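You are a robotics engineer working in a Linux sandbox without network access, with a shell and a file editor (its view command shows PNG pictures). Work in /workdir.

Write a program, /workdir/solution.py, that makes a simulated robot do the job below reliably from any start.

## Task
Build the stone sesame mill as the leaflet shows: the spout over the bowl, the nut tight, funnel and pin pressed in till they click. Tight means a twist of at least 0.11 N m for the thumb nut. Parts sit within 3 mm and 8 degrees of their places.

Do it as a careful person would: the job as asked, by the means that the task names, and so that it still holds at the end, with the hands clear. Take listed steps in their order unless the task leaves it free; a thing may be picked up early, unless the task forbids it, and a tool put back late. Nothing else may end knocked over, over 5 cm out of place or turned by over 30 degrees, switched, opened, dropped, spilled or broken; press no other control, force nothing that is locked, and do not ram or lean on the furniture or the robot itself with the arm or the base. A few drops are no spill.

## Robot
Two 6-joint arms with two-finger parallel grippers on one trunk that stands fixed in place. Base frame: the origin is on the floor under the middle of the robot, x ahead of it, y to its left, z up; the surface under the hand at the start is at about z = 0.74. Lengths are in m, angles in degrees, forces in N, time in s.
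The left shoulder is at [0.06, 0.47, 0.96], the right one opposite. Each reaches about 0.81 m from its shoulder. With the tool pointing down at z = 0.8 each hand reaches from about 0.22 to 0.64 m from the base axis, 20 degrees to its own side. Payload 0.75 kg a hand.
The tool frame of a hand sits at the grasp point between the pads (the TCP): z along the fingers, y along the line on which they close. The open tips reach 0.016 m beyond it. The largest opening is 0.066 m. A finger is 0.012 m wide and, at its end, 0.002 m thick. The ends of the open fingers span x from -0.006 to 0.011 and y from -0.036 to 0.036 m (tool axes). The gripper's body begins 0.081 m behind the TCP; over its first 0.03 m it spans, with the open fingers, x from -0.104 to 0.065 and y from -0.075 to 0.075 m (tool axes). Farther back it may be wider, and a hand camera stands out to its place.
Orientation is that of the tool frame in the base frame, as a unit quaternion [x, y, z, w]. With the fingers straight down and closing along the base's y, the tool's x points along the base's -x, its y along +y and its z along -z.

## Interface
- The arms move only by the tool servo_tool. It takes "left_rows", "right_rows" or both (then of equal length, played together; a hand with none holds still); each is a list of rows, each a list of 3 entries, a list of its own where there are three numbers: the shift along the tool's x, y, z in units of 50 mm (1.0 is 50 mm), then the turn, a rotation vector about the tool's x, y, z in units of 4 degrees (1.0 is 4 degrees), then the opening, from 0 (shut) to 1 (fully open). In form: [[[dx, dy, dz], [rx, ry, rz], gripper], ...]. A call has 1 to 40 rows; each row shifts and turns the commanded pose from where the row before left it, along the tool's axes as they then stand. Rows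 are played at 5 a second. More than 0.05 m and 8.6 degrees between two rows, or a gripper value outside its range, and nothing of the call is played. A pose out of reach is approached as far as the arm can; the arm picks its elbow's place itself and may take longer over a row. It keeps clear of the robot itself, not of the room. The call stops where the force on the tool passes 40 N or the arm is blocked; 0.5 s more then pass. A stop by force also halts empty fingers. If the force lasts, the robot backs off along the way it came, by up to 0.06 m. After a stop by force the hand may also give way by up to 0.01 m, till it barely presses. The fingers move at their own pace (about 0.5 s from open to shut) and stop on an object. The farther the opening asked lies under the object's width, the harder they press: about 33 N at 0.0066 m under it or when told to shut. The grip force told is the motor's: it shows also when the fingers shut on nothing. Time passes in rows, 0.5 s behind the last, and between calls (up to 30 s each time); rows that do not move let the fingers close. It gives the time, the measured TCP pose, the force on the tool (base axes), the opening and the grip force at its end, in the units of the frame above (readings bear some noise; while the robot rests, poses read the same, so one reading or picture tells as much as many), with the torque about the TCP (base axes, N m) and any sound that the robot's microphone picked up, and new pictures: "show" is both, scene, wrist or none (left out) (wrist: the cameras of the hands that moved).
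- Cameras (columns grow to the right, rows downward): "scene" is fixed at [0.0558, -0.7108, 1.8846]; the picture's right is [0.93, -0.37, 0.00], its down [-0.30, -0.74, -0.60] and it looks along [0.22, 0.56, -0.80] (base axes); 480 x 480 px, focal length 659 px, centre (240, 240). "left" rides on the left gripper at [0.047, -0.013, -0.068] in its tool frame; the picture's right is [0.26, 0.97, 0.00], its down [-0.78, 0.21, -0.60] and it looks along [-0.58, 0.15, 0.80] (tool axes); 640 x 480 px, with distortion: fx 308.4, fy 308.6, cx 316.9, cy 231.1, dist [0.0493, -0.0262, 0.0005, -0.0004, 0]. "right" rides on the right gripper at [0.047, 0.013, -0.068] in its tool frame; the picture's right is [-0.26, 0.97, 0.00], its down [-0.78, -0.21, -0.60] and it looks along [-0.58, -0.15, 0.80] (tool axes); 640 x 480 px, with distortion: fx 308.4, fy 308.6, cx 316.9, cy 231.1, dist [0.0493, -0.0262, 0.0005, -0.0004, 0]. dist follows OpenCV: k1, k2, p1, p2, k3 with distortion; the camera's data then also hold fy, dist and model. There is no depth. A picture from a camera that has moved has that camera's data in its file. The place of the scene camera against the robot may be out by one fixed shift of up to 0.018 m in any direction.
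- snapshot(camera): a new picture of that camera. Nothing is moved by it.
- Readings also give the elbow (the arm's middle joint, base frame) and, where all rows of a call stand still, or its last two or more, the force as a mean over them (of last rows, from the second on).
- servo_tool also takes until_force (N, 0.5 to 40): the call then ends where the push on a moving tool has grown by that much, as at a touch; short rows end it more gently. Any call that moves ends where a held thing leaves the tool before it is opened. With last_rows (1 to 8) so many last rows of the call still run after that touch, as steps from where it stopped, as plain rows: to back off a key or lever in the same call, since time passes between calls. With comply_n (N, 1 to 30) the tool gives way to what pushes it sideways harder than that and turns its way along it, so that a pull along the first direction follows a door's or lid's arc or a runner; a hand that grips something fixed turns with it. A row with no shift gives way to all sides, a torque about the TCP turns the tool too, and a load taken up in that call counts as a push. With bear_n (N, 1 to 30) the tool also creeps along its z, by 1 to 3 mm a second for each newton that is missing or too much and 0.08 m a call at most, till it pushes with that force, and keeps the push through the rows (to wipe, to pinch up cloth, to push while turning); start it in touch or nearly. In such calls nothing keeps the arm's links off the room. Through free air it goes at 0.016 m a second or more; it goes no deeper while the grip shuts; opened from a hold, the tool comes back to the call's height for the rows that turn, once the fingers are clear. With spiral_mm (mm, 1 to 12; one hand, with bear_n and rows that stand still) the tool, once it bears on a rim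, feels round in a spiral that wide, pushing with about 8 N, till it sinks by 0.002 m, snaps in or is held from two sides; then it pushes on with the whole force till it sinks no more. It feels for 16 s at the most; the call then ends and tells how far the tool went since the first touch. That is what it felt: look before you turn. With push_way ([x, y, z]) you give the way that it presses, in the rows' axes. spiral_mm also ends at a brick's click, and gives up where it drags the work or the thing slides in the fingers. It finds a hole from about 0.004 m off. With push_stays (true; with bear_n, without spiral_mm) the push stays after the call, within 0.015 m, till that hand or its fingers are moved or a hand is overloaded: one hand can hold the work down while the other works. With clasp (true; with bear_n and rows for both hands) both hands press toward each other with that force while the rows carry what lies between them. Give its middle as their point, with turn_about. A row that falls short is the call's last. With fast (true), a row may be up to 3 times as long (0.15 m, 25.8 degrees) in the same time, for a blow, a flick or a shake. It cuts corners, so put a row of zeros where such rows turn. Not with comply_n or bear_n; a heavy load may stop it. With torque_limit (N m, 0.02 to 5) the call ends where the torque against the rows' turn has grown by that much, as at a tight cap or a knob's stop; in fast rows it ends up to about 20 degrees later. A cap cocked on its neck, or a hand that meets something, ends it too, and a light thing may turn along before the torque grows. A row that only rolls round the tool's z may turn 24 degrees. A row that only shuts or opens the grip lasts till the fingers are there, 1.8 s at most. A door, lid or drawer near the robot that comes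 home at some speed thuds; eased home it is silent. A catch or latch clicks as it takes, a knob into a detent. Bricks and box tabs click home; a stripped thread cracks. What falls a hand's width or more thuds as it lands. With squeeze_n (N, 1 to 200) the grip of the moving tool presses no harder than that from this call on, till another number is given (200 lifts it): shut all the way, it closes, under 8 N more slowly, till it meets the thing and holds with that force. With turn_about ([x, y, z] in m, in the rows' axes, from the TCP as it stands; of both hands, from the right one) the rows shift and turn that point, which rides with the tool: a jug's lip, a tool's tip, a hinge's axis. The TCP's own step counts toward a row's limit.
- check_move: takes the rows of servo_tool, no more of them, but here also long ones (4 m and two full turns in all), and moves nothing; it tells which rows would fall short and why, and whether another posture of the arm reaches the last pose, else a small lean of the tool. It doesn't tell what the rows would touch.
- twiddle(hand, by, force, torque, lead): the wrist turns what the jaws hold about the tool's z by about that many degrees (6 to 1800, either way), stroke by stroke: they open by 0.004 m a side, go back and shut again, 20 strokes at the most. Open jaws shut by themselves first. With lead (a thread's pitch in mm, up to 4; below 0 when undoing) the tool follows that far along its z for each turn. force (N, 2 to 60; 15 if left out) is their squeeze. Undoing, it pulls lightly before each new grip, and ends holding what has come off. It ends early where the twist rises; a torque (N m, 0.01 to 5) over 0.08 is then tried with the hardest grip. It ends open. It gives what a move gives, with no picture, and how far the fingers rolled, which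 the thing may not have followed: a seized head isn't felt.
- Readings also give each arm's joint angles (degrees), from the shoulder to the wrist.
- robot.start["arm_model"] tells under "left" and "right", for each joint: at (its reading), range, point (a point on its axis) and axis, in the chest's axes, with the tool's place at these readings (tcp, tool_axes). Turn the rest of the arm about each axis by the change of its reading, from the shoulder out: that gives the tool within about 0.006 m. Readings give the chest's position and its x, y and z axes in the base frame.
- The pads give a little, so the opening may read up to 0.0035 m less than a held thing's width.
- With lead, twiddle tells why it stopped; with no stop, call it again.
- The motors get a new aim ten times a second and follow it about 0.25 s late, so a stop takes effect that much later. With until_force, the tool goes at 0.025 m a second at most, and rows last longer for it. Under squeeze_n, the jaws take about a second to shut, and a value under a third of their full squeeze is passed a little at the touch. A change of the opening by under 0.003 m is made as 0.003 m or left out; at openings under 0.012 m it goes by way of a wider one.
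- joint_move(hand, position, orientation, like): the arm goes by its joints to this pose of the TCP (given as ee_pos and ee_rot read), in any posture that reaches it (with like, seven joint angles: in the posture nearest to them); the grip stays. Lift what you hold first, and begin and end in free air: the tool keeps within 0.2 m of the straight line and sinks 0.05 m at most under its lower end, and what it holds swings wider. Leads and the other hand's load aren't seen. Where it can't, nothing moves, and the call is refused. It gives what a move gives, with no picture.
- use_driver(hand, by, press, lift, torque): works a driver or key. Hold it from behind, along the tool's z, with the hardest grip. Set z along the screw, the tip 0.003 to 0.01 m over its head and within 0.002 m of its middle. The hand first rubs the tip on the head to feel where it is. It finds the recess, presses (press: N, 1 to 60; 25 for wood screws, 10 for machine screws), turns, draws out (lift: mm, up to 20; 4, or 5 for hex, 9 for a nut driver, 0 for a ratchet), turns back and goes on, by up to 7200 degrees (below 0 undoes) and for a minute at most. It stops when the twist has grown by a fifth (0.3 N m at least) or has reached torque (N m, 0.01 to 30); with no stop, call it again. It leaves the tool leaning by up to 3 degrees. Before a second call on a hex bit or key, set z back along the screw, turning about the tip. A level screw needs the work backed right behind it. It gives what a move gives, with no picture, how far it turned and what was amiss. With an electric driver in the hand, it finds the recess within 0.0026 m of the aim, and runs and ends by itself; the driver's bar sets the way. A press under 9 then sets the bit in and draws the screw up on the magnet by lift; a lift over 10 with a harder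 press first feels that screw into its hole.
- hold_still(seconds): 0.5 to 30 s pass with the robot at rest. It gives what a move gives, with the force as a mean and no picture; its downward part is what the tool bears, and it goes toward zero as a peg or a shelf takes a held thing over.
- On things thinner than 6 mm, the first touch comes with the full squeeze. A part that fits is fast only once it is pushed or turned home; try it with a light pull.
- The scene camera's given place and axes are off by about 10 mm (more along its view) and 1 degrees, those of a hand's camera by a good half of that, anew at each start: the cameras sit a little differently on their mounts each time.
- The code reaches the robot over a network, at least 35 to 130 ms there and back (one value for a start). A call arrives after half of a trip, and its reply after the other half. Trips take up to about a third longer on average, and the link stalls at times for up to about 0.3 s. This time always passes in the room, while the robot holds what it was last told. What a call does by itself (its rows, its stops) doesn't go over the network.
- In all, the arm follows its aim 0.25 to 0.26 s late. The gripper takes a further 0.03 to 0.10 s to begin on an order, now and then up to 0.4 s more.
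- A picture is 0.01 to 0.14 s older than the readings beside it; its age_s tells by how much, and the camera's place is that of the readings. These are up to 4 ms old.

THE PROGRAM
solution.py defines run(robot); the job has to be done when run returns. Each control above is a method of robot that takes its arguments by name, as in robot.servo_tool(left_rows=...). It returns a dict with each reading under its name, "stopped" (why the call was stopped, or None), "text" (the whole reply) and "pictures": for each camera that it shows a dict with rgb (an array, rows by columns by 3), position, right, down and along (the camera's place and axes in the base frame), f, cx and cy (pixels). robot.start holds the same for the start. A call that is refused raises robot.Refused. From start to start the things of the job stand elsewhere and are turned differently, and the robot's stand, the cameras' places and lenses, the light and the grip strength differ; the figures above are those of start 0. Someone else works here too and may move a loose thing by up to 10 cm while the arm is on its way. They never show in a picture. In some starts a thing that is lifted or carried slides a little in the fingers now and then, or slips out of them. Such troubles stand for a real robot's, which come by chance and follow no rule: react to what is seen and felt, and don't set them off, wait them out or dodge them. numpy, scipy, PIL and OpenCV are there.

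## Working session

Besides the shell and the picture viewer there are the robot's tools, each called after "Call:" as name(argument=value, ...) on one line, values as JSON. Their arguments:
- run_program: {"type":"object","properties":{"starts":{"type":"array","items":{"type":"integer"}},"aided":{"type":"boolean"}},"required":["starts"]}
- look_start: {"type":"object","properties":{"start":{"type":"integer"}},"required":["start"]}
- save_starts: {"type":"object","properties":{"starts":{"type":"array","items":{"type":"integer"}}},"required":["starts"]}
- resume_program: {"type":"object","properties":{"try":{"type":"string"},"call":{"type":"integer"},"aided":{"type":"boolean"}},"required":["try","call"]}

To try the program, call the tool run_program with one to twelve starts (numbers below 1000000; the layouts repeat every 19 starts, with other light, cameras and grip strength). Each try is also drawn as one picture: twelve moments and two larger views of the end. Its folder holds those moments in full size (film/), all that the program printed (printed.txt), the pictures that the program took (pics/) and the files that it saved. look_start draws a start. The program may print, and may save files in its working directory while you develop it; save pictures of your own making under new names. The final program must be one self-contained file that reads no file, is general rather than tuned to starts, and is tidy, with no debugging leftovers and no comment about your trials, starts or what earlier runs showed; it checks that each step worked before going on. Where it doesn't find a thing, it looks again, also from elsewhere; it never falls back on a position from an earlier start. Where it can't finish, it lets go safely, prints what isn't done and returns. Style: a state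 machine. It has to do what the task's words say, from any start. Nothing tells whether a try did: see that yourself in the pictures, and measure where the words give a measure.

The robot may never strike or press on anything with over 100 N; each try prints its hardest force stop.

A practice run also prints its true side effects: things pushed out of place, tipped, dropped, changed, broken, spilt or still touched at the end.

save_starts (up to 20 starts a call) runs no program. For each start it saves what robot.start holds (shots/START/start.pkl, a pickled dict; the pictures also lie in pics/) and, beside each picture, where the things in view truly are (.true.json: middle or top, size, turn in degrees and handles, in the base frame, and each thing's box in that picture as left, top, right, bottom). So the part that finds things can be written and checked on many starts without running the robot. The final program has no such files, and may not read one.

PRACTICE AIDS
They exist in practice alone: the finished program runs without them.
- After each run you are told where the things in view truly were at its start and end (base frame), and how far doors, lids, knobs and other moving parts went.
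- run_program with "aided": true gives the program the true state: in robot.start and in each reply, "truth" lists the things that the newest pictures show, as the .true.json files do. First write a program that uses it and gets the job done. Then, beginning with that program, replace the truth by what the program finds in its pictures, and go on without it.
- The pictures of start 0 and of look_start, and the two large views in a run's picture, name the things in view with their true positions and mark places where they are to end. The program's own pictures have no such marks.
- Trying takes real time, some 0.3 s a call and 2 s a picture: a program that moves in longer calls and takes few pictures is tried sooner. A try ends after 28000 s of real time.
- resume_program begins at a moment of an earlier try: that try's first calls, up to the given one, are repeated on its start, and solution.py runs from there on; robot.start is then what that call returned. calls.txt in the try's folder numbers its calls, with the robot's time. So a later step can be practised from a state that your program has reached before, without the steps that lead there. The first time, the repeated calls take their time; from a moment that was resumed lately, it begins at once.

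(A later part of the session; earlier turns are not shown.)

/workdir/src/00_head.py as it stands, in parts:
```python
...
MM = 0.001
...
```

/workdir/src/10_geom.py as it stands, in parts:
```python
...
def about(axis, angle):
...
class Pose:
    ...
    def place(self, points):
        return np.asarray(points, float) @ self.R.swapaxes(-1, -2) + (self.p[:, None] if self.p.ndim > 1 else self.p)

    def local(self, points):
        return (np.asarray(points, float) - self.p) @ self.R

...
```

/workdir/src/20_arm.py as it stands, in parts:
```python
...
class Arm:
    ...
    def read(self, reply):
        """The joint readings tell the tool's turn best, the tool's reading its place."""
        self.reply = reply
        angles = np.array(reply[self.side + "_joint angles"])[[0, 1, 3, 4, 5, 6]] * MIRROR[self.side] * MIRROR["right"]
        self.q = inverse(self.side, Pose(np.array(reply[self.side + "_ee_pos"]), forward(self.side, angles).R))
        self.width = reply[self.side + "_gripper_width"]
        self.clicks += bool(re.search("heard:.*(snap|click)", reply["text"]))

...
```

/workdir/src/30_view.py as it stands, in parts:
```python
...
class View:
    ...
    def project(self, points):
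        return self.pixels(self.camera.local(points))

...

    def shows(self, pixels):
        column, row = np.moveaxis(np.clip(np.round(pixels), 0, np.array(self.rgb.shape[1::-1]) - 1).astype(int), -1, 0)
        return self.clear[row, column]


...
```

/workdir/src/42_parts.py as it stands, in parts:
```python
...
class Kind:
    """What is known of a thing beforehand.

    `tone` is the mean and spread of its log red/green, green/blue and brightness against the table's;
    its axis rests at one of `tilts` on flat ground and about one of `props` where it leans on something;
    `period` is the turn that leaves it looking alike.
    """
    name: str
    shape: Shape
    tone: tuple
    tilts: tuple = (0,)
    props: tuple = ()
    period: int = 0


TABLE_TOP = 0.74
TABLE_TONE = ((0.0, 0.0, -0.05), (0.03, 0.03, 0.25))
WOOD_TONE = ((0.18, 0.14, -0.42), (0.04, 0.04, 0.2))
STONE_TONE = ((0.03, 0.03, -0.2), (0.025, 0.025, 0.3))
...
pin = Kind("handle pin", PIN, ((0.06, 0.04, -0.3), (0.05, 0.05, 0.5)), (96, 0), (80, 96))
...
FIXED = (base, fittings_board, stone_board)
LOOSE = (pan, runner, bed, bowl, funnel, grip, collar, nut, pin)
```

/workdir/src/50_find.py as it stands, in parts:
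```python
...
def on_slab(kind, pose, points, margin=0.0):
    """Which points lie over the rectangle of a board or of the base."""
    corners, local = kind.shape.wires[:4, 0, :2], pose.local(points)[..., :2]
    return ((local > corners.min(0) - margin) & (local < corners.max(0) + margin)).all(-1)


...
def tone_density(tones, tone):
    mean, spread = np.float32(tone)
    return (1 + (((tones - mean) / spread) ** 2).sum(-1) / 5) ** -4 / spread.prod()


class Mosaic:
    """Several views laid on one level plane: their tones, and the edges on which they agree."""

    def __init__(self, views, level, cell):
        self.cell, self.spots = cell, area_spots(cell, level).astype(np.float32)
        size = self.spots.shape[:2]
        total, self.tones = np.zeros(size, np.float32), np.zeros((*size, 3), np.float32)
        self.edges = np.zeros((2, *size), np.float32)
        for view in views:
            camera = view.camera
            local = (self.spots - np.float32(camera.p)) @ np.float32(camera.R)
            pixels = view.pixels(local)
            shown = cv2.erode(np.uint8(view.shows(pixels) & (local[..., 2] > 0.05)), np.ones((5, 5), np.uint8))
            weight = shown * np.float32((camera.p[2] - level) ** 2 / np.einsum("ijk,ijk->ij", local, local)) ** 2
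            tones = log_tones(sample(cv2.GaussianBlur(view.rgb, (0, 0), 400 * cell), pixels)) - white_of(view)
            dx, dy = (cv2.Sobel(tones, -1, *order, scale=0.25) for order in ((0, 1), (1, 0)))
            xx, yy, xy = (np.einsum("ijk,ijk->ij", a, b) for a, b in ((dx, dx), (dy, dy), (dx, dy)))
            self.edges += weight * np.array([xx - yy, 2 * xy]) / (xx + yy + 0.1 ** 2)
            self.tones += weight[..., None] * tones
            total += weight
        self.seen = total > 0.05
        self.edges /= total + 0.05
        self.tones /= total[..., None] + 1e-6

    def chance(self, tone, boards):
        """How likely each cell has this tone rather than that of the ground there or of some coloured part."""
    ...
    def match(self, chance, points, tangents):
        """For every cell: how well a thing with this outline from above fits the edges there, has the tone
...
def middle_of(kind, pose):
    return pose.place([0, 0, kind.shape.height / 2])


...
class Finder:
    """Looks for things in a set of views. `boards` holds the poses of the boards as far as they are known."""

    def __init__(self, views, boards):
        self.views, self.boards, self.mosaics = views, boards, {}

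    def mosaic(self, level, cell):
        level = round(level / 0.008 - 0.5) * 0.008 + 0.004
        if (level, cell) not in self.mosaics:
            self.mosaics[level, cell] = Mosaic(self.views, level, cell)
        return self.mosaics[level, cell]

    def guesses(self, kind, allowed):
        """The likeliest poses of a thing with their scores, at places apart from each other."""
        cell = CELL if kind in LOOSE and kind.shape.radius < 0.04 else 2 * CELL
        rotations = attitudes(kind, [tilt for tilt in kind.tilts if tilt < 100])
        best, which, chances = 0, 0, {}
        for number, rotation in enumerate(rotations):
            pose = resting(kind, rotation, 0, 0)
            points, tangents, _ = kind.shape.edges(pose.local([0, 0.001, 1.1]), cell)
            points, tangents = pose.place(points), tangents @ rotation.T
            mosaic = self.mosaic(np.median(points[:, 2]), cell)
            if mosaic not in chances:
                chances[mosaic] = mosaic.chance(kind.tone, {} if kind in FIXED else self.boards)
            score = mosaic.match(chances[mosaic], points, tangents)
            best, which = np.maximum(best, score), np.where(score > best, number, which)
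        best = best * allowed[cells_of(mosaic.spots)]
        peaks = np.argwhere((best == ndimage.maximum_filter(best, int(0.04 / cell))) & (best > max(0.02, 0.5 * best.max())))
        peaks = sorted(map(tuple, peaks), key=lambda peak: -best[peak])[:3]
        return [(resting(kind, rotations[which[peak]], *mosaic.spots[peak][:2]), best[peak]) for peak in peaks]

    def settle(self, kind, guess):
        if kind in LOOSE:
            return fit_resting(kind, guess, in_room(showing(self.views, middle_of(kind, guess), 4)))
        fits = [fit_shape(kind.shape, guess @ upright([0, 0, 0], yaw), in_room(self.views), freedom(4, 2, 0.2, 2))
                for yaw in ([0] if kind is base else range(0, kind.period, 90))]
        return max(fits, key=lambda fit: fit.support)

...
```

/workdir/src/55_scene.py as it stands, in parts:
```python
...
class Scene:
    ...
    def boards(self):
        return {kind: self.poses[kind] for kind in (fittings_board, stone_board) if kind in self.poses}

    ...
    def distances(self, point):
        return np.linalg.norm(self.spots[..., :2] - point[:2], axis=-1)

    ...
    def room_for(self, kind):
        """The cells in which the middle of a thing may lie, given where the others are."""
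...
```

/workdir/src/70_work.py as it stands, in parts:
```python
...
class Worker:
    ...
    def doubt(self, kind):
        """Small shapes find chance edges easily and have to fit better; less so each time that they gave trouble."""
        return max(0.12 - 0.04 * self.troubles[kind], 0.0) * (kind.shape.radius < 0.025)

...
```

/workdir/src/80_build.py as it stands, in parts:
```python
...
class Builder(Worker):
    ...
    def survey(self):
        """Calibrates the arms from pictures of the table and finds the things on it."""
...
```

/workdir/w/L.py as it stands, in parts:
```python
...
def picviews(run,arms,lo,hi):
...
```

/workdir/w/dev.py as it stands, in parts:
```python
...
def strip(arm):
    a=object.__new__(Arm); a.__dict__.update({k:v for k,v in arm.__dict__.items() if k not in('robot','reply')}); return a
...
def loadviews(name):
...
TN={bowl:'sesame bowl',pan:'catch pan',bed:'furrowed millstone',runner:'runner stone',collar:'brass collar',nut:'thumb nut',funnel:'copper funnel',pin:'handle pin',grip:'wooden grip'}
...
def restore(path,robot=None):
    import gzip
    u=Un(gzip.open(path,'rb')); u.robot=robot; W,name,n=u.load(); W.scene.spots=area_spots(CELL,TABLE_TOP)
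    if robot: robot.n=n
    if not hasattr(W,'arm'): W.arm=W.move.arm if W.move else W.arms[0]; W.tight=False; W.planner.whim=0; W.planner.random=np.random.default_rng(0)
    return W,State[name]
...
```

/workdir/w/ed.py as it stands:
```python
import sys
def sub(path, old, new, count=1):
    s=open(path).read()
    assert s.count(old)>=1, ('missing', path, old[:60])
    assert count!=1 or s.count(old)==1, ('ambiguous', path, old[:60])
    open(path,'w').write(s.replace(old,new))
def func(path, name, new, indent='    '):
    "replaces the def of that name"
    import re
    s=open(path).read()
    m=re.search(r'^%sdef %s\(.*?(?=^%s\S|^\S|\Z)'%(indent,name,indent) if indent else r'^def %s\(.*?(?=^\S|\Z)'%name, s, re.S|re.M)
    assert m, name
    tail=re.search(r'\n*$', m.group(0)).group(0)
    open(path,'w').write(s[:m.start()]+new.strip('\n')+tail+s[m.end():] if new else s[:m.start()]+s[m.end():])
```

View /workdir/w/t1.png

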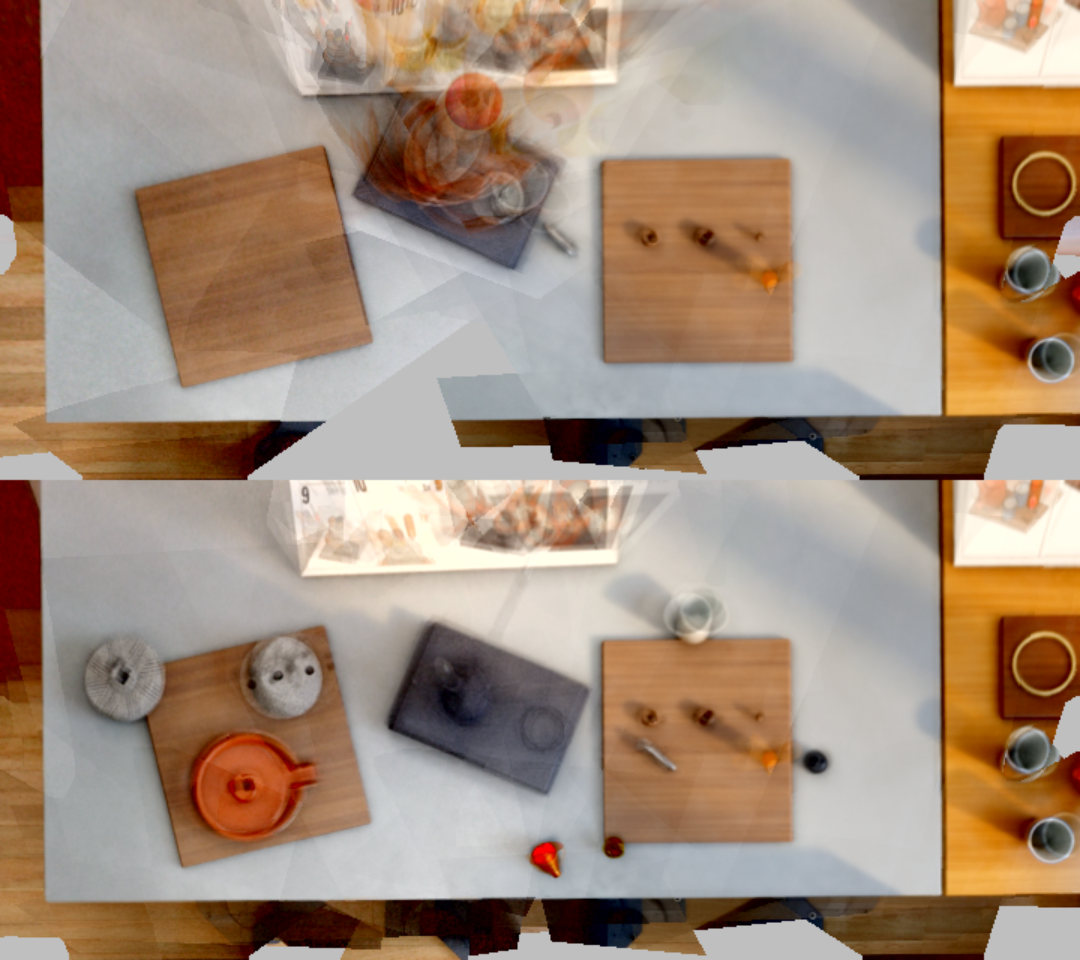

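View /workdir/w/t0.png

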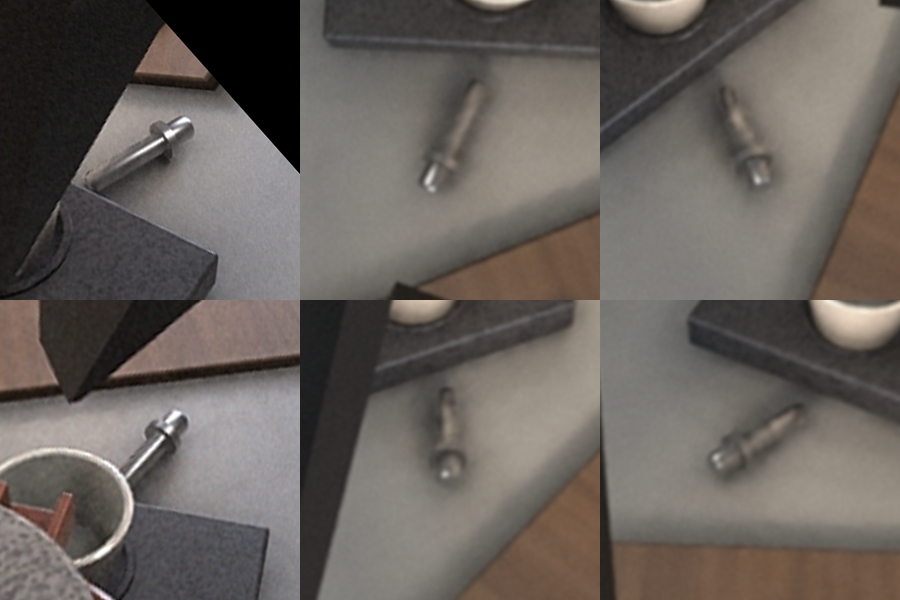

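```bash
cd /workdir; export OMP_NUM_THREADS=1; cp -r src w/src_bak7; cat > w/e.py <<'EOF'
exec(open('w/ed.py').read())
sub('src/50_find.py','''    """Several views laid on one level plane: their tones, and the edges on which they agree."""

    def __init__(self, views, level, cell):''','''    """Several views laid on one level plane: their tones, and the edges on which they agree.
    What the `known` things hide, each given as a cloud of points, is left out."""

    def __init__(self, views, level, cell, known=()):''')
sub('src/50_find.py','''            shown = cv2.erode(np.uint8(view.shows(pixels) & (local[..., 2] > 0.05)), np.ones((5, 5), np.uint8))
''','''            shown = cv2.erode(np.uint8(view.shows(pixels, known) & (local[..., 2] > 0.05)), np.ones((5, 5), np.uint8))
''')
sub('src/30_view.py','''    def shows(self, pixels):
        column, row = np.moveaxis(np.clip(np.round(pixels), 0, np.array(self.rgb.shape[1::-1]) - 1).astype(int), -1, 0)
        return self.clear[row, column]''','''    def shows(self, pixels, clouds=()):
        """Which pixels show the room, other than the things that these clouds of points outline."""
        clear = self.clear.astype(np.uint8) if len(clouds) else self.clear
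        for cloud in clouds:
            cv2.fillConvexPoly(clear, cv2.convexHull(np.int32(np.clip(self.project(cloud), -9999, 9999))), 0)
        column, row = np.moveaxis(np.clip(np.round(pixels), 0, np.array(self.rgb.shape[1::-1]) - 1).astype(int), -1, 0)
        return clear[row, column] > 0''')
sub('src/50_find.py','''    def __init__(self, views, boards):
        self.views, self.boards, self.mosaics = views, boards, {}''','''    def __init__(self, views, boards, known=()):
        self.views, self.boards, self.known, self.mosaics = views, boards, known, {}''')
sub('src/50_find.py','Mosaic(self.views, level, cell)','Mosaic(self.views, level, cell, self.known)')
EOF
python w/e.py
cat > w/t7.py <<'EOF'
exec(open('/workdir/w/L.py').read())
run='030_start43'
arms,V,D=loadviews(f'runs/{run}/v.pkl')
W,state=restore(f'runs/{run}/ck/959_CHOOSE_handle.pkl')
ov=picviews(run,arms,911,946); print(len(ov))
p=np.array([0.485,-0.033,0.748])
sc=W.scene; sc.poses.pop(pin,None)
known=[po.place(k.shape.points) for k,po in sc.poses.items() if k in LOOSE]
for kn in ((),known):
    F=Finder(ov,sc.boards,kn)
    for al,name in ((sc.room_for(pin),'all'),(sc.distances(p)<.02,'true')):
        g=F.guesses(pin,al); print(name,[(middle_of(pin,a).round(3),round(float(s),3)) for a,s in g])
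        if name=='true' and g: print(F.settle(pin,g[0][0]).support)
M=list(F.mosaics.values())[0]
def show(M): 
    t=np.clip((M.tones[...,2]+1.2)/1.6,0,1); im=np.dstack([t+M.tones[...,0],t,t-M.tones[...,1]]); return (np.clip(im,0,1)*255).astype(np.uint8)[::-1,::-1]
def g(a): return np.dstack([np.uint8(np.clip(a,0,1)*255)]*3)[::-1,::-1]
a=np.vstack([show(M),g(M.chance(pin.tone,sc.boards)),g(np.hypot(*M.edges))]); a=cv2.resize(a,None,fx=1.3,fy=1.3)
Image.fromarray(a).save('w/t1.png')
EOF
python w/t7.py
```

```text
17
all [(array([ 0.358, -0.338,  0.752]), 0.275), (array([0.404, 0.226, 0.752]), 0.233), (array([0.468, 0.242, 0.752]), 0.193)]
true [(array([ 0.492, -0.03 ,  0.752]), 0.068)]
0.21226303153436082
all [(array([ 0.358, -0.338,  0.752]), 0.275), (array([0.664, 0.202, 0.752]), 0.237), (array([0.404, 0.226, 0.752]), 0.233)]
true [(array([ 0.492, -0.03 ,  0.752]), 0.07)]
0.21226303153436082
```

View /workdir/w/t1.png

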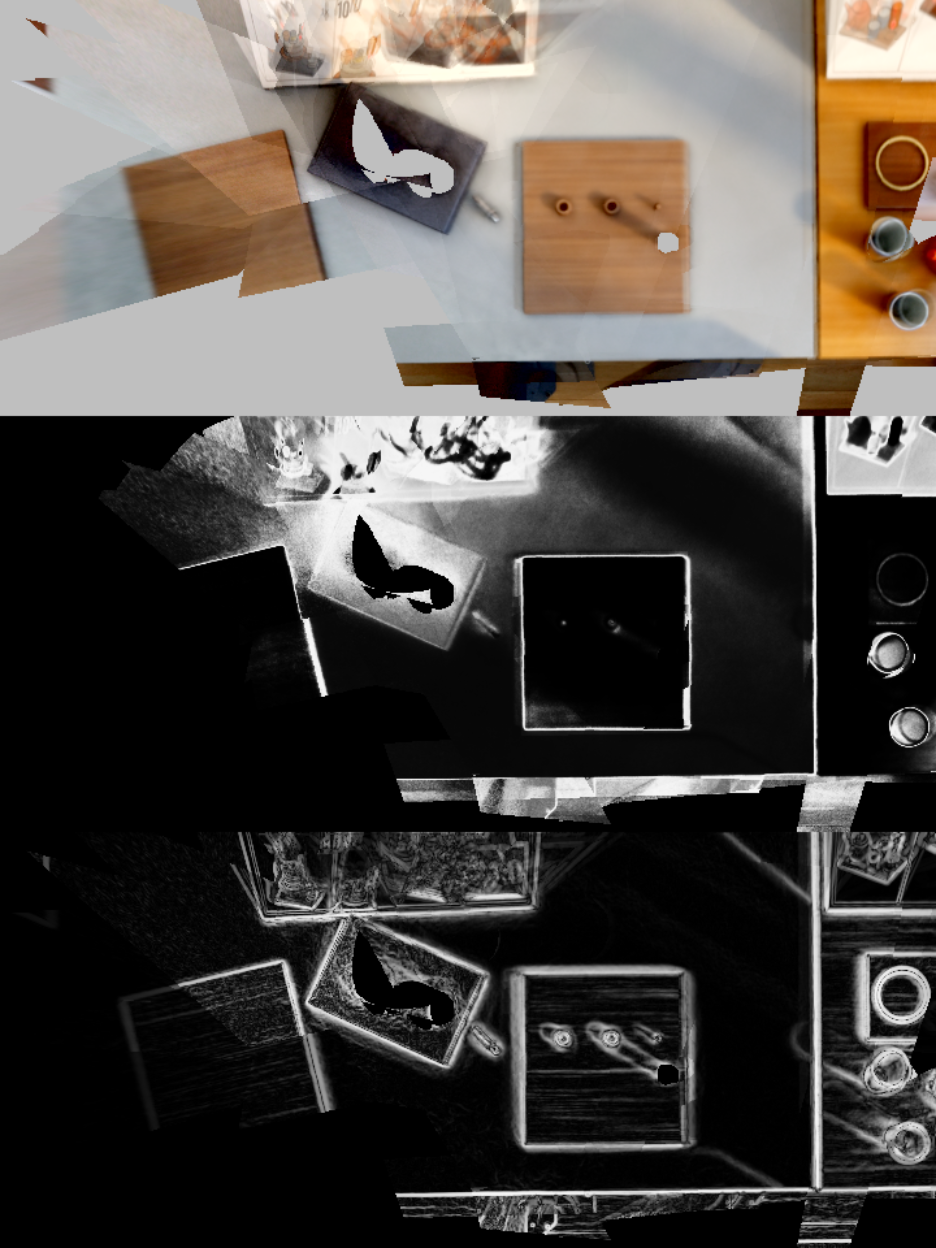

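```bash
cd /workdir; grep -H "find handle pin" runs/0{27,28,29,30}_start*/log.txt | cut -c1-300
```

```text
runs/027_start0/log.txt:   find handle pin [([0.461, -0.156, 0.755], 0.423, 0.37, 0.238), ([0.349, -0.326, 0.754], 0.327, 0.11, 0.065), ([0.515, -0.334, 0.749], 0.229, 0.14, 0.067)] [0.461, -0.153, 0.756]
runs/027_start1/log.txt:   find handle pin [([0.541, -0.371, 0.777], 0.355, 0.37, 0.219), ([0.353, 0.341, 0.753], 0.251, 0.13, 0.067), ([0.496, 0.353, 0.758], 0.203, 0.14, 0.061)] [0.535, -0.377, 0.776]
runs/027_start10/log.txt:   find handle pin [([0.368, -0.256, 0.755], 0.379, 0.25, 0.154), ([0.347, -0.343, 0.758], 0.196, 0.13, 0.056)] [0.367, -0.256, 0.756]
runs/027_start2/log.txt:   find handle pin [([0.483, -0.296, 0.752], 0.548, 0.25, 0.188)] [0.477, -0.297, 0.756]
runs/027_start4/log.txt:   find handle pin [([0.413, -0.152, 0.748], 0.434, 0.29, 0.194), ([0.329, 0.127, 0.756], 0.247, 0.16, 0.082), ([0.563, 0.507, 0.75], 0.229, 0.15, 0.07)] [0.411, -0.151, 0.756]
runs/027_start6/log.txt:   find handle pin [([0.648, -0.176, 0.751], 0.265, 0.16, 0.083), ([0.469, -0.264, 0.755], 0.243, 0.33, 0.161), ([0.688, 0.191, 0.752], 0.191, 0.26, 0.112)] [0.465, -0.262, 0.756]
runs/027_start7/log.txt:   find handle pin [([0.467, -0.202, 0.754], 0.451, 0.31, 0.209), ([0.368, -0.347, 0.752], 0.288, 0.19, 0.103), ([0.57, -0.346, 0.745], 0.24, 0.14, 0.071)] [0.47, -0.198, 0.756]
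runs/027_start9/log.txt:   find handle pin [([0.389, -0.246, 0.754], 0.387, 0.32, 0.199), ([0.78, -0.574, 0.754], 0.222, 0.2, 0.095), ([0.508, -0.131, 0.745], 0.2, 0.18, 0.083)] [0.389, -0.247, 0.756]
runs/028_start0/log.txt:   find handle pin [([0.461, -0.157, 0.755], 0.417, 0.63, 0.406), ([0.343, -0.326, 0.754], 0.286, 0.1, 0.056), ([0.514, -0.334, 0.75], 0.22, 0.13, 0.06)] [0.461, -0.153, 0.756]
runs/028_start1/log.txt:   find handle pin [([0.541, -0.372, 0.778], 0.335, 0.48, 0.279), ([0.352, 0.34, 0.754], 0.226, 0.13, 0.061), ([0.495, 0.353, 0.759], 0.204, 0.11, 0.051)] [0.535, -0.377, 0.776]
runs/028_start11/log.txt:   find handle pin [([0.421, -0.22, 0.755], 0.401, 0.55, 0.346)] [0.418, -0.224, 0.756]
runs/028_start12/log.txt:   find handle pin [([0.419, -0.156, 0.756], 0.613, 0.48, 0.373)] [0.418, -0.154, 0.756]
runs/028_start2/log.txt:   find handle pin [([0.484, -0.294, 0.755], 0.519, 0.48, 0.347)] [0.477, -0.297, 0.756]
runs/028_start3/log.txt:   find handle pin [([0.379, -0.286, 0.758], 0.496, 0.49, 0.348)] [0.379, -0.287, 0.756]
runs/028_start5/log.txt:   find handle pin [([0.439, -0.158, 0.756], 0.326, 0.6, 0.343), ([0.355, -0.332, 0.745], 0.205, 0.25, 0.111), ([0.47, -0.081, 0.75], 0.175, 0.15, 0.063)] [0.434, -0.162, 0.756]
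runs/028_start6/log.txt:   find handle pin [([0.47, -0.263, 0.755], 0.244, 0.49, 0.244), ([0.649, -0.177, 0.748], 0.242, 0.15, 0.076), ([0.617, 0.489, 0.757], 0.159, 0.19, 0.078)] [0.465, -0.262, 0.756]
runs/028_start7/log.txt:   find handle pin [([0.467, -0.202, 0.754], 0.427, 0.51, 0.332), ([0.369, -0.346, 0.753], 0.287, 0.19, 0.102), ([0.571, -0.346, 0.745], 0.238, 0.13, 0.065)] [0.47, -0.198, 0.756]
runs/028_start8/log.txt:   find handle pin [([0.456, -0.367, 0.755], 0.312, 0.53, 0.298), ([0.241, 0.405, 0.74], 0.207, 0.18, 0.082), ([0.366, 0.396, 0.757], 0.182, 0.12, 0.051)] [0.46, -0.366, 0.756]
runs/029_start19/log.txt:   find handle pin [([0.461, -0.157, 0.755], 0.476, 0.55, 0.378), ([0.342, -0.326, 0.755], 0.241, 0.14, 0.07)] [0.461, -0.153, 0.756]
runs/029_start21/log.txt:   find handle pin [([0.484, -0.296, 0.757], 0.497, 0.47, 0.33)] [0.477, -0.297, 0.756]
runs/029_start23/log.txt:   find handle pin [([0.413, -0.152, 0.75], 0.448, 0.53, 0.358), ([0.337, -0.331, 0.757], 0.299, 0.19, 0.104), ([0.482, -0.339, 0.754], 0.23, 0.13, 0.062)] [0.411, -0.151, 0.756]
runs/029_start25/log.txt:   find handle pin [([0.471, -0.264, 0.754], 0.362, 0.41, 0.245), ([0.647, -0.177, 0.752], 0.227, 0.14, 0.066)] [0.465, -0.262, 0.756]
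runs/029_start28/log.txt:   find handle pin [([0.388, -0.245, 0.756], 0.306, 0.48, 0.266), ([0.193, -0.315, 0.75], 0.192, 0.19, 0.082), ([0.36, 0.194, 0.741], 0.156, 0.17, 0.067)] [0.389, -0.247, 0.756]
runs/029_start29/log.txt:   find handle pin [([0.366, -0.254, 0.759], 0.353, 0.52, 0.306), ([0.284, -0.087, 0.751], 0.178, 0.14, 0.06)] [0.367, -0.256, 0.756]
runs/029_start32/log.txt:   find handle pin [([0.495, -0.184, 0.753], 0.473, 0.56, 0.382)] [0.494, -0.181, 0.756]
runs/029_start33/log.txt:   find handle pin [([0.459, -0.194, 0.755], 0.361, 0.62, 0.372), ([0.288, -0.164, 0.75], 0.212, 0.22, 0.102)] [0.463, -0.191, 0.756]
runs/029_start34/log.txt:   find handle pin [([0.477, -0.353, 0.756], 0.346, 0.45, 0.263), ([0.452, -0.184, 0.751], 0.191, 0.15, 0.065), ([0.466, 0.483, 0.754], 0.19, 0.17, 0.075)] [0.473, -0.357, 0.756]
runs/029_start35/log.txt:   find handle pin [([0.425, -0.269, 0.756], 0.429, 0.46, 0.302), ([0.351, -0.336, 0.744], 0.223, 0.21, 0.101)] [0.42, -0.27, 0.756]
runs/029_start36/log.txt:   find handle pin [([0.459, -0.21, 0.757], 0.543, 0.5, 0.368)] [0.457, -0.21, 0.756]
runs/029_start37/log.txt:   find handle pin [([0.497, -0.349, 0.753], 0.479, 0.57, 0.397)] [0.491, -0.354, 0.756]
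runs/030_start38/log.txt:   find handle pin [([0.461, -0.157, 0.754], 0.393, 0.49, 0.307), ([0.298, -0.322, 0.749], 0.215, 0.22, 0.102), ([0.335, -0.326, 0.755], 0.202, 0.13, 0.06)] [0.461, -0.153, 0.756]
runs/030_start39/log.txt:   find handle pin [([0.41, -0.514, 0.754], 0.291, 0.21, 0.114), ([0.528, -0.57, 0.753], 0.26, 0.25, 0.129), ([0.547, 0.359, 0.743], 0.186, 0.2, 0.088)] [0.535, -0.377, 0.776]
runs/030_start40/log.txt:   find handle pin [([0.483, -0.295, 0.756], 0.49, 0.6, 0.418)] [0.477, -0.297, 0.756]
runs/030_start41/log.txt:   find handle pin [([0.378, -0.286, 0.752], 0.512, 0.34, 0.244)] [0.379, -0.287, 0.756]
runs/030_start42/log.txt:   find handle pin [([0.414, -0.151, 0.749], 0.427, 0.54, 0.353), ([0.337, -0.33, 0.757], 0.305, 0.2, 0.112), ([0.48, -0.339, 0.748], 0.248, 0.14, 0.068)] [0.411, -0.151, 0.756]
runs/030_start43/log.txt:   find handle pin [([0.439, -0.158, 0.758], 0.269, 0.56, 0.289), ([0.451, -0.081, 0.749], 0.163, 0.11, 0.043), ([0.606, 0.149, 0.753], 0.157, 0.14, 0.057)] [0.434, -0.162, 0.756]
runs/030_start44/log.txt:   find handle pin [([0.471, -0.264, 0.756], 0.251, 0.36, 0.181), ([0.649, -0.176, 0.75], 0.234, 0.14, 0.066), ([0.506, -0.133, 0.749], 0.177, 0.13, 0.056)] [0.465, -0.262, 0.756]
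runs/030_start45/log.txt:   find handle pin [([0.468, -0.202, 0.752], 0.473, 0.61, 0.419)] [0.47, -0.198, 0.756]
runs/030_start46/log.txt:   find handle pin [([0.457, -0.367, 0.754], 0.397, 0.43, 0.27)] [0.46, -0.366, 0.756]
runs/030_start47/log.txt:   find handle pin [([0.389, -0.244, 0.757], 0.32, 0.41, 0.231)] [0.389, -0.247, 0.756]
runs/030_start48/log.txt:   find handle pin [([0.367, -0.255, 0.757], 0.379, 0.52, 0.323), ([0.196, 0.021, 0.751], 0.273, 0.27, 0.141)] [0.367, -0.256, 0.756]
runs/030_start49/log.txt:   find handle pin [([0.42, -0.219, 0.754], 0.337, 0.44, 0.257), ([0.35, -0.385, 0.754], 0.185, 0.17, 0.075)] [0.418, -0.224, 0.756]
```

```bash
cd /workdir; grep -n "handle pin" runs/030_start39/log.txt | cut -c1-260 | head -20; grep -h "find " runs/030_start*/log.txt | python3 -c "
import sys,re,numpy as np
for l in sys.stdin:
    m=re.match(r'\s+find (.*?) (\[.*\]) (\[.*\]|None)',l)
    if not m or m[3]=='None': continue
    c=eval(m[2]); t=np.array(eval(m[3]))
    if not c: print('none',l); continue
    b=max(c,key=lambda e:e[3]); d=np.linalg.norm((np.array(b[0])-t)[:2])
    if d>.02: print(l.strip())
"
```

```text
13:   find handle pin [([0.41, -0.514, 0.754], 0.291, 0.21, 0.114), ([0.528, -0.57, 0.753], 0.26, 0.25, 0.129), ([0.547, 0.359, 0.743], 0.186, 0.2, 0.088)] [0.535, -0.377, 0.776]
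380:LOCATE handle pin n 625 t 1441
381:   inspect handle pin right sup 0.04 moved [ 1.9 -0.5 -5.8] tilt 96 yaw -90.7  hover -0.5 [ 0.5301 -0.5708  0.7475] [0.535, -0.377, 0.776] -90.0
382:   seek handle pin [([0.52, -0.683, 0.752], 0.185, 0.15, 0.064), ([0.605, -0.488, 0.761], 0.125, 0.17, 0.06)]
383:   inspect handle pin right sup 0.19 moved [ 0.2 -9.1 -6.3] tilt 102 yaw -164.8  hover -4.9 [ 0.5201 -0.6919  0.7454] [0.535, -0.377, 0.776] -90.0
384:   seek handle pin [([0.605, -0.488, 0.761], 0.125, 0.17, 0.06), ([0.542, -0.683, 0.754], 0.122, 0.21, 0.073), ([0.496, -0.681, 0.761], 0.095, 0.14, 0.044)]
385:   inspect handle pin right sup 0.17 moved [-0.2  3.3 -4.5] tilt 88 yaw 2.2  hover -0.4 [ 0.5415 -0.6801  0.7495] [0.535, -0.377, 0.776] -90.0
386:   seek handle pin [([0.605, -0.488, 0.761], 0.125, 0.17, 0.06), ([0.496, -0.681, 0.761], 0.095, 0.14, 0.044), ([0.422, -0.492, 0.75], 0.088, 0.14, 0.041)]
387:   inspect handle pin right sup 0.13 moved [-2.1  4.4  5. ] tilt 92 yaw -0.4  hover 7.6 [ 0.6025 -0.484   0.7659] [0.535, -0.377, 0.776] -90.0
388:   seek handle pin [([0.543, -0.371, 0.771], 0.193, 0.31, 0.137), ([0.404, -0.231, 0.752], 0.182, 0.17, 0.075), ([0.459, 0.044, 0.745], 0.173, 0.15, 0.061)]
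389:   inspect handle pin right sup 0.51 moved [-2.3 -0.7  8. ] tilt 0 yaw 0.1  hover 1.0 [ 0.541  -0.3715  0.7787] [0.535, -0.377, 0.776] -90.0
390:PLAN handle pin n 692 t 1569
392:AIM handle pin n 692 t 1571
395:PICK handle pin n 696 t 1580
397:   refit handle pin sup 0.71 n 85 moved [ 0.3 -0.2  0. ] [-0.2 -0.1 -0. ]
398:   refit handle pin sup 0.56 n 236 moved [ 0.1 -0.  -0.1] [-0.1 -0.  -0. ]
401:   refit handle pin sup 0.58 n 342 moved [ 0.2 -0.1 -0.4] [-0.2  0.  -0. ]
404:CARRY handle pin n 706 t 1594
408:ENTER handle pin n 709 t 1602
414:LOWER handle pin n 715 t 1616
find handle pin [([0.41, -0.514, 0.754], 0.291, 0.21, 0.114), ([0.528, -0.57, 0.753], 0.26, 0.25, 0.129), ([0.547, 0.359, 0.743], 0.186, 0.2, 0.088)] [0.535, -0.377, 0.776]
```

```bash
cd /workdir; export OMP_NUM_THREADS=1; cat > w/t8.py <<'EOF'
exec(open('/workdir/w/L.py').read())
import sys
def cases():
    run='030_start43'
    arms,V,D=loadviews(f'runs/{run}/v.pkl')
    W,state=restore(f'runs/{run}/ck/959_CHOOSE_handle.pkl')
    sc=W.scene; sc.poses.pop(pin,None)
    known=[po.place(k.shape.points) for k,po in sc.poses.items() if k in LOOSE]
    for lo,hi in ((898,946),(891,897)):
        yield 'fallen%d'%lo,picviews(run,arms,lo,hi),sc,known,{pin:np.array([0.485,-0.033,0.748])}
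    for d in sorted(glob.glob('runs/029_start*')+glob.glob('runs/030_start*'))[int(sys.argv[1])::int(sys.argv[2])]:
        arms,V,D=loadviews(d+'/survey.pkl')
        W,_=restore(sorted(glob.glob(d+'/ck/*CHOOSE*'),key=lambda f:int(f.split('/')[-1].split('_')[0]))[0])
        yield d[5:],V[:18],W.scene,[],{k:np.array(D['truth'][TN[k]]['centre']) for k in (funnel,grip,collar,nut,pin) if TN[k] in D['truth']}
for name,views,sc,known,T in cases():
    F=Finder(views,sc.boards,known); out=[]
    for k,p in T.items():
        near=sc.distances(p)<.02
        room=sc.room_for(k)
        t=F.guesses(k,near); f=F.guesses(k,room&(sc.distances(p)>.04))
        out.append('%s %.2f/%.2f %s'%(k.name.split()[-1],t[0][1] if t else 0,f[0][1] if f else 0, middle_of(k,f[0][0])[:2].round(2) if f and (not t or f[0][1]>.6*t[0][1]) else ''))
    print(name,len(views),' | '.join(out),flush=True)
EOF
(python w/t8.py 0 2 > w/o1.txt &  python w/t8.py 1 2 > w/o2.txt; wait); cat w/o1.txt w/o2.txt
```

```text
fallen898 23 pin 0.07/0.24 [0.66 0.2 ]
fallen891 4 pin 0.12/0.26 [ 0.49 -0.23]
029_start19 18 funnel 0.24/0.06  | grip 0.72/0.06  | collar 1.00/0.07  | nut 0.86/0.12  | pin 0.47/0.24 
029_start23 18 funnel 0.55/0.04  | grip 0.71/0.05  | collar 0.42/0.08  | nut 0.90/0.06  | pin 0.45/0.30 [ 0.34 -0.33]
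029_start28 18 funnel 0.43/0.09  | grip 0.76/0.13  | collar 1.01/0.05  | nut 0.91/0.10  | pin 0.30/0.19 [ 0.19 -0.32]
029_start32 18 funnel 0.30/0.04  | grip 0.72/0.05  | collar 0.91/0.05  | nut 0.89/0.13  | pin 0.47/0.24 
029_start34 18 funnel 0.35/0.06  | grip 0.54/0.14  | collar 0.79/0.07  | nut 0.49/0.09  | pin 0.35/0.19 
029_start36 18 funnel 0.17/0.05  | grip 0.78/0.08  | collar 0.86/0.07  | nut 1.00/0.07  | pin 0.54/0.19 
030_start38 18 funnel 0.23/0.07  | grip 0.72/0.08  | collar 0.99/0.11  | nut 0.94/0.06  | pin 0.39/0.21 
030_start40 18 funnel 0.36/0.05  | grip 0.61/0.10  | collar 0.95/0.05  | nut 0.62/0.06  | pin 0.49/0.21 
030_start42 18 funnel 0.60/0.06  | grip 0.72/0.06  | collar 0.50/0.08  | nut 0.90/0.07  | pin 0.43/0.30 [ 0.34 -0.33]
030_start44 18 funnel 0.13/0.05  | grip 0.64/0.12  | collar 0.80/0.05  | nut 0.91/0.07  | pin 0.25/0.23 [ 0.65 -0.18]
030_start46 18 funnel 0.52/0.05  | grip 0.68/0.15  | collar 1.04/0.07  | nut 0.90/0.07  | pin 0.39/0.16 
030_start48 18 funnel 0.45/0.05  | grip 0.58/0.08  | collar 1.02/0.05  | nut 0.62/0.16  | pin 0.38/0.27 [0.19 0.02]
fallen898 23 pin 0.07/0.24 [0.66 0.2 ]
fallen891 4 pin 0.12/0.26 [ 0.49 -0.23]
029_start21 18 funnel 0.33/0.05  | grip 0.69/0.11  | collar 0.97/0.07  | nut 0.71/0.06  | pin 0.50/0.17 
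029_start25 18 funnel 0.09/0.05  | grip 0.72/0.10  | collar 0.74/0.06  | nut 0.93/0.06  | pin 0.36/0.22 [ 0.65 -0.18]
029_start29 18 funnel 0.43/0.05  | grip 0.75/0.12  | collar 0.92/0.08  | nut 0.84/0.07  | pin 0.34/0.18 
029_start33 18 funnel 0.10/0.04  | grip 0.66/0.06  | collar 0.81/0.07  | nut 0.93/0.09  | pin 0.36/0.21 
029_start35 18 funnel 0.19/0.05  | grip 0.82/0.05  | collar 0.90/0.08  | nut 0.86/0.09  | pin 0.43/0.23 
029_start37 18 funnel 0.24/0.03  | grip 0.69/0.13  | collar 0.74/0.08  | nut 0.85/0.06  | pin 0.48/0.17 
030_start39 18 funnel 0.25/0.06  | grip 0.63/0.14  | collar 0.84/0.05  | nut 0.98/0.08  | pin 0.18/0.29 [ 0.41 -0.52]
030_start41 18 funnel 0.33/0.05  | grip 0.61/0.06  | collar 0.97/0.05  | nut 0.81/0.15  | pin 0.51/0.15 
030_start43 18 funnel 0.21/0.10  | grip 0.50/0.09  | collar 0.68/0.06  | nut 0.89/0.09  | pin 0.27/0.16 [ 0.46 -0.08]
030_start45 18 funnel 0.26/0.14  | grip 0.48/0.15  | collar 0.80/0.07  | nut 0.65/0.07  | pin 0.48/0.22 
030_start47 18 funnel 0.41/0.07  | grip 0.76/0.11  | collar 1.03/0.05  | nut 0.92/0.10  | pin 0.32/0.16 
030_start49 18 funnel 0.31/0.05  | grip 0.58/0.13  | collar 0.92/0.08  | nut 0.83/0.07  | pin 0.34/0.18 
```

```bash
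cd /workdir; export OMP_NUM_THREADS=1; cat > w/e.py <<'EOF'
exec(open('w/ed.py').read())
func('src/50_find.py','chance','''    def chance(self, tone, boards, small=False):
        """How likely each cell has this tone rather than that of the ground there or of some coloured part.
        For a small thing, the ground's tone is the one that prevails round about."""
        wood = np.full(self.seen.shape, 0.0 if boards else 0.5, np.float32)
        for kind, pose in boards.items():
            wood += 0.5 * on_slab(kind, pose, self.spots, 5 * MM) + 0.5 * on_slab(kind, pose, self.spots, -5 * MM)
        rivals = [(wood + 0.02, WOOD_TONE), (1.0, self.prevailing) if small else (np.abs(1.02 - wood), TABLE_TONE)]
        rivals += [(0.5, kind.tone) for kind in (pan, collar, funnel, grip)]
        own = tone_density(self.tones, tone)
        rest = sum(share * tone_density(self.tones, other) for share, other in rivals if other is not tone)
        return np.float32(own / (own + rest + 2) * self.seen)

    @cached_property
    def prevailing(self):
        levels = np.uint8(np.clip(self.tones * [250, 250, 60] + 128.5, 0, 255))
        return (cv2.medianBlur(levels, 2 * int(0.04 / self.cell) + 1) - 128.0) / [250, 250, 60], (0.025, 0.025, 0.09)
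''',4)
sub('src/50_find.py','mean, spread = np.float32(tone)','mean, spread = map(np.float32, tone)')
sub('src/50_find.py','mosaic.chance(kind.tone, {} if kind in FIXED else self.boards)','mosaic.chance(kind.tone, {} if kind in FIXED else self.boards, kind.small)')
sub('src/42_parts.py','''    period: int = 0
''','''    period: int = 0

    @property
    def small(self):
        return self.shape.extent < 0.025
''')
sub('src/70_work.py','(kind.shape.radius < 0.025)','kind.small')
EOF
python w/e.py; (python w/t8.py 0 2 > w/o1.txt &  python w/t8.py 1 2 > w/o2.txt; wait); cat w/o1.txt w/o2.txt
```

```text
fallen898 23 pin 0.07/0.24 [0.66 0.2 ]
fallen891 4 pin 0.12/0.26 [ 0.49 -0.23]
029_start19 18 funnel 0.24/0.06  | grip 0.72/0.06  | collar 1.00/0.07  | nut 0.86/0.12  | pin 0.47/0.24 
029_start23 18 funnel 0.55/0.04  | grip 0.71/0.05  | collar 0.42/0.08  | nut 0.90/0.06  | pin 0.45/0.30 [ 0.34 -0.33]
029_start28 18 funnel 0.43/0.09  | grip 0.76/0.13  | collar 1.01/0.05  | nut 0.91/0.10  | pin 0.30/0.19 [ 0.19 -0.32]
029_start32 18 funnel 0.30/0.04  | grip 0.72/0.05  | collar 0.91/0.05  | nut 0.89/0.13  | pin 0.47/0.24 
029_start34 18 funnel 0.35/0.06  | grip 0.54/0.14  | collar 0.79/0.07  | nut 0.49/0.09  | pin 0.35/0.19 
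029_start36 18 funnel 0.17/0.05  | grip 0.78/0.08  | collar 0.86/0.07  | nut 1.00/0.07  | pin 0.54/0.19 
030_start38 18 funnel 0.23/0.07  | grip 0.72/0.08  | collar 0.99/0.11  | nut 0.94/0.06  | pin 0.39/0.21 
030_start40 18 funnel 0.36/0.05  | grip 0.61/0.10  | collar 0.95/0.05  | nut 0.62/0.06  | pin 0.49/0.21 
030_start42 18 funnel 0.60/0.06  | grip 0.72/0.06  | collar 0.50/0.08  | nut 0.90/0.07  | pin 0.43/0.30 [ 0.34 -0.33]
030_start44 18 funnel 0.13/0.05  | grip 0.64/0.12  | collar 0.80/0.05  | nut 0.91/0.07  | pin 0.25/0.23 [ 0.65 -0.18]
030_start46 18 funnel 0.52/0.05  | grip 0.68/0.15  | collar 1.04/0.07  | nut 0.90/0.07  | pin 0.39/0.16 
030_start48 18 funnel 0.45/0.05  | grip 0.58/0.08  | collar 1.02/0.05  | nut 0.62/0.16  | pin 0.38/0.27 [0.19 0.02]
fallen898 23 pin 0.07/0.24 [0.66 0.2 ]
fallen891 4 pin 0.12/0.26 [ 0.49 -0.23]
029_start21 18 funnel 0.33/0.05  | grip 0.69/0.11  | collar 0.97/0.07  | nut 0.71/0.06  | pin 0.50/0.17 
029_start25 18 funnel 0.09/0.05  | grip 0.72/0.10  | collar 0.74/0.06  | nut 0.93/0.06  | pin 0.36/0.22 [ 0.65 -0.18]
029_start29 18 funnel 0.43/0.05  | grip 0.75/0.12  | collar 0.92/0.08  | nut 0.84/0.07  | pin 0.34/0.18 
029_start33 18 funnel 0.10/0.04  | grip 0.66/0.06  | collar 0.81/0.07  | nut 0.93/0.09  | pin 0.36/0.21 
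029_start35 18 funnel 0.19/0.05  | grip 0.82/0.05  | collar 0.90/0.08  | nut 0.86/0.09  | pin 0.43/0.23 
029_start37 18 funnel 0.24/0.03  | grip 0.69/0.13  | collar 0.74/0.08  | nut 0.85/0.06  | pin 0.48/0.17 
030_start39 18 funnel 0.25/0.06  | grip 0.63/0.14  | collar 0.84/0.05  | nut 0.98/0.08  | pin 0.18/0.29 [ 0.41 -0.52]
030_start41 18 funnel 0.33/0.05  | grip 0.61/0.06  | collar 0.97/0.05  | nut 0.81/0.15  | pin 0.51/0.15 
030_start43 18 funnel 0.21/0.10  | grip 0.50/0.09  | collar 0.68/0.06  | nut 0.89/0.09  | pin 0.27/0.16 [ 0.46 -0.08]
030_start45 18 funnel 0.26/0.14  | grip 0.48/0.15  | collar 0.80/0.07  | nut 0.65/0.07  | pin 0.48/0.22 
030_start47 18 funnel 0.41/0.07  | grip 0.76/0.11  | collar 1.03/0.05  | nut 0.92/0.10  | pin 0.32/0.16 
030_start49 18 funnel 0.31/0.05  | grip 0.58/0.13  | collar 0.92/0.08  | nut 0.83/0.07  | pin 0.34/0.18 Traceback (most recent call last):
  File "/workdir/w/e.py", line 2, in <module>
    func('src/50_find.py','chance','''    def chance(self, tone, boards, small=False):
    ~~~~^^^^^^^^^^^^^^^^^^^^^^^^^^^^^^^^^^^^^^^^^^^^^^^^^^^^^^^^^^^^^^^^^^^^^^^^^^^^^^
            """How likely each cell has this tone rather than that of the ground there or of some coloured part.
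            ^^^^^^^^^^^^^^^^^^^^^^^^^^^^^^^^^^^^^^^^^^^^^^^^^^^^^^^^^^^^^^^^^^^^^^^^^^^^^^^^^^^^^^^^^^^^^^^^^^^^
    ...<13 lines>...
            return (cv2.medianBlur(levels, 2 * int(0.04 / self.cell) + 1) - 128.0) / [250, 250, 60], (0.025, 0.025, 0.09)
            ^^^^^^^^^^^^^^^^^^^^^^^^^^^^^^^^^^^^^^^^^^^^^^^^^^^^^^^^^^^^^^^^^^^^^^^^^^^^^^^^^^^^^^^^^^^^^^^^^^^^^^^^^^^^^
    ''',4)
    ^^^^^^
  File "<string>", line 12, in func
AssertionError: chance
```

```bash
cd /workdir; export OMP_NUM_THREADS=1; cat w/ed.py; sed -i "s/''',4)/''','    ')/" w/e.py; python w/e.py && (python w/t8.py 0 2 > w/o1.txt &  python w/t8.py 1 2 > w/o2.txt; wait); cat w/o1.txt w/o2.txt
```

```text
import sys
def sub(path, old, new, count=1):
    s=open(path).read()
    assert s.count(old)>=1, ('missing', path, old[:60])
    assert count!=1 or s.count(old)==1, ('ambiguous', path, old[:60])
    open(path,'w').write(s.replace(old,new))
def func(path, name, new, indent='    '):
    "replaces the def of that name"
    import re
    s=open(path).read()
    m=re.search(r'^%sdef %s\(.*?(?=^%s\S|^\S|\Z)'%(indent,name,indent) if indent else r'^def %s\(.*?(?=^\S|\Z)'%name, s, re.S|re.M)
    assert m, name
    tail=re.search(r'\n*$', m.group(0)).group(0)
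    open(path,'w').write(s[:m.start()]+new.strip('\n')+tail+s[m.end():] if new else s[:m.start()]+s[m.end():])
fallen898 23 pin 0.16/0.30 [0.27 0.65]
fallen891 4 pin 0.30/0.25 [ 0.58 -0.07]
029_start19 18 funnel 0.24/0.06  | grip 0.72/0.06  | collar 1.00/0.06  | nut 0.85/0.32  | pin 0.46/0.29 [0.27 0.64]
029_start23 18 funnel 0.55/0.04  | grip 0.72/0.05  | collar 0.42/0.07  | nut 0.90/0.32  | pin 0.47/0.31 [ 0.26 -0.53]
029_start28 18 funnel 0.43/0.09  | grip 0.77/0.13  | collar 1.01/0.06  | nut 0.88/0.33  | pin 0.31/0.27 [ 0.21 -0.57]
029_start32 18 funnel 0.30/0.04  | grip 0.72/0.05  | collar 0.92/0.05  | nut 0.84/0.33  | pin 0.52/0.33 [0.32 0.63]
029_start34 18 funnel 0.35/0.06  | grip 0.55/0.13  | collar 0.79/0.07  | nut 0.83/0.33  | pin 0.35/0.29 [0.26 0.55]
029_start36 18 funnel 0.17/0.05  | grip 0.78/0.08  | collar 0.87/0.07  | nut 1.10/0.29  | pin 0.60/0.29 
030_start38 18 funnel 0.23/0.07  | grip 0.73/0.08  | collar 0.99/0.08  | nut 0.96/0.34  | pin 0.38/0.28 [ 0.26 -0.53]
030_start40 18 funnel 0.36/0.05  | grip 0.62/0.14  | collar 0.96/0.05  | nut 1.16/0.33  | pin 0.55/0.30 
030_start42 18 funnel 0.60/0.06  | grip 0.72/0.06  | collar 0.50/0.06  | nut 0.91/0.33  | pin 0.45/0.31 [0.26 0.64]
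030_start44 18 funnel 0.13/0.05  | grip 0.65/0.12  | collar 0.80/0.04  | nut 1.08/0.33  | pin 0.23/0.30 [0.37 0.37]
030_start46 18 funnel 0.52/0.05  | grip 0.69/0.15  | collar 1.05/0.07  | nut 0.90/0.37  | pin 0.37/0.32 [0.27 0.55]
030_start48 18 funnel 0.45/0.05  | grip 0.58/0.08  | collar 1.02/0.05  | nut 1.02/0.33  | pin 0.39/0.29 [ 0.21 -0.53]
fallen898 23 pin 0.16/0.30 [0.27 0.65]
fallen891 4 pin 0.30/0.25 [ 0.58 -0.07]
029_start21 18 funnel 0.33/0.05  | grip 0.70/0.11  | collar 0.97/0.06  | nut 1.04/0.34  | pin 0.51/0.30 
029_start25 18 funnel 0.09/0.05  | grip 0.72/0.10  | collar 0.74/0.04  | nut 1.06/0.36  | pin 0.34/0.30 [0.37 0.37]
029_start29 18 funnel 0.44/0.05  | grip 0.75/0.12  | collar 0.93/0.05  | nut 1.06/0.29  | pin 0.34/0.28 [ 0.21 -0.53]
029_start33 18 funnel 0.10/0.04  | grip 0.78/0.06  | collar 0.81/0.05  | nut 0.93/0.33  | pin 0.39/0.30 [ 0.26 -0.53]
029_start35 18 funnel 0.19/0.05  | grip 0.83/0.06  | collar 0.91/0.07  | nut 0.77/0.36  | pin 0.43/0.29 [ 0.27 -0.53]
029_start37 18 funnel 0.24/0.03  | grip 0.70/0.16  | collar 0.75/0.08  | nut 0.84/0.36  | pin 0.48/0.35 [ 0.54 -0.45]
030_start39 18 funnel 0.25/0.06  | grip 0.65/0.24  | collar 0.83/0.05  | nut 1.03/0.27  | pin 0.16/0.36 [ 0.53 -0.56]
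030_start41 18 funnel 0.33/0.05  | grip 0.63/0.08  | collar 0.98/0.04  | nut 0.77/0.31  | pin 0.55/0.25 
030_start43 18 funnel 0.21/0.10  | grip 0.52/0.09  | collar 0.68/0.05  | nut 0.98/0.34  | pin 0.33/0.31 [0.27 0.65]
030_start45 18 funnel 0.26/0.14  | grip 0.49/0.16  | collar 0.81/0.05  | nut 0.73/0.31  | pin 0.52/0.30 
030_start47 18 funnel 0.42/0.07  | grip 0.77/0.11  | collar 1.03/0.05  | nut 0.89/0.33  | pin 0.31/0.31 [0.2 0.6]
030_start49 18 funnel 0.31/0.05  | grip 0.60/0.13  | collar 0.93/0.06  | nut 0.87/0.33  | pin 0.36/0.31 [0.25 0.6 ]
```

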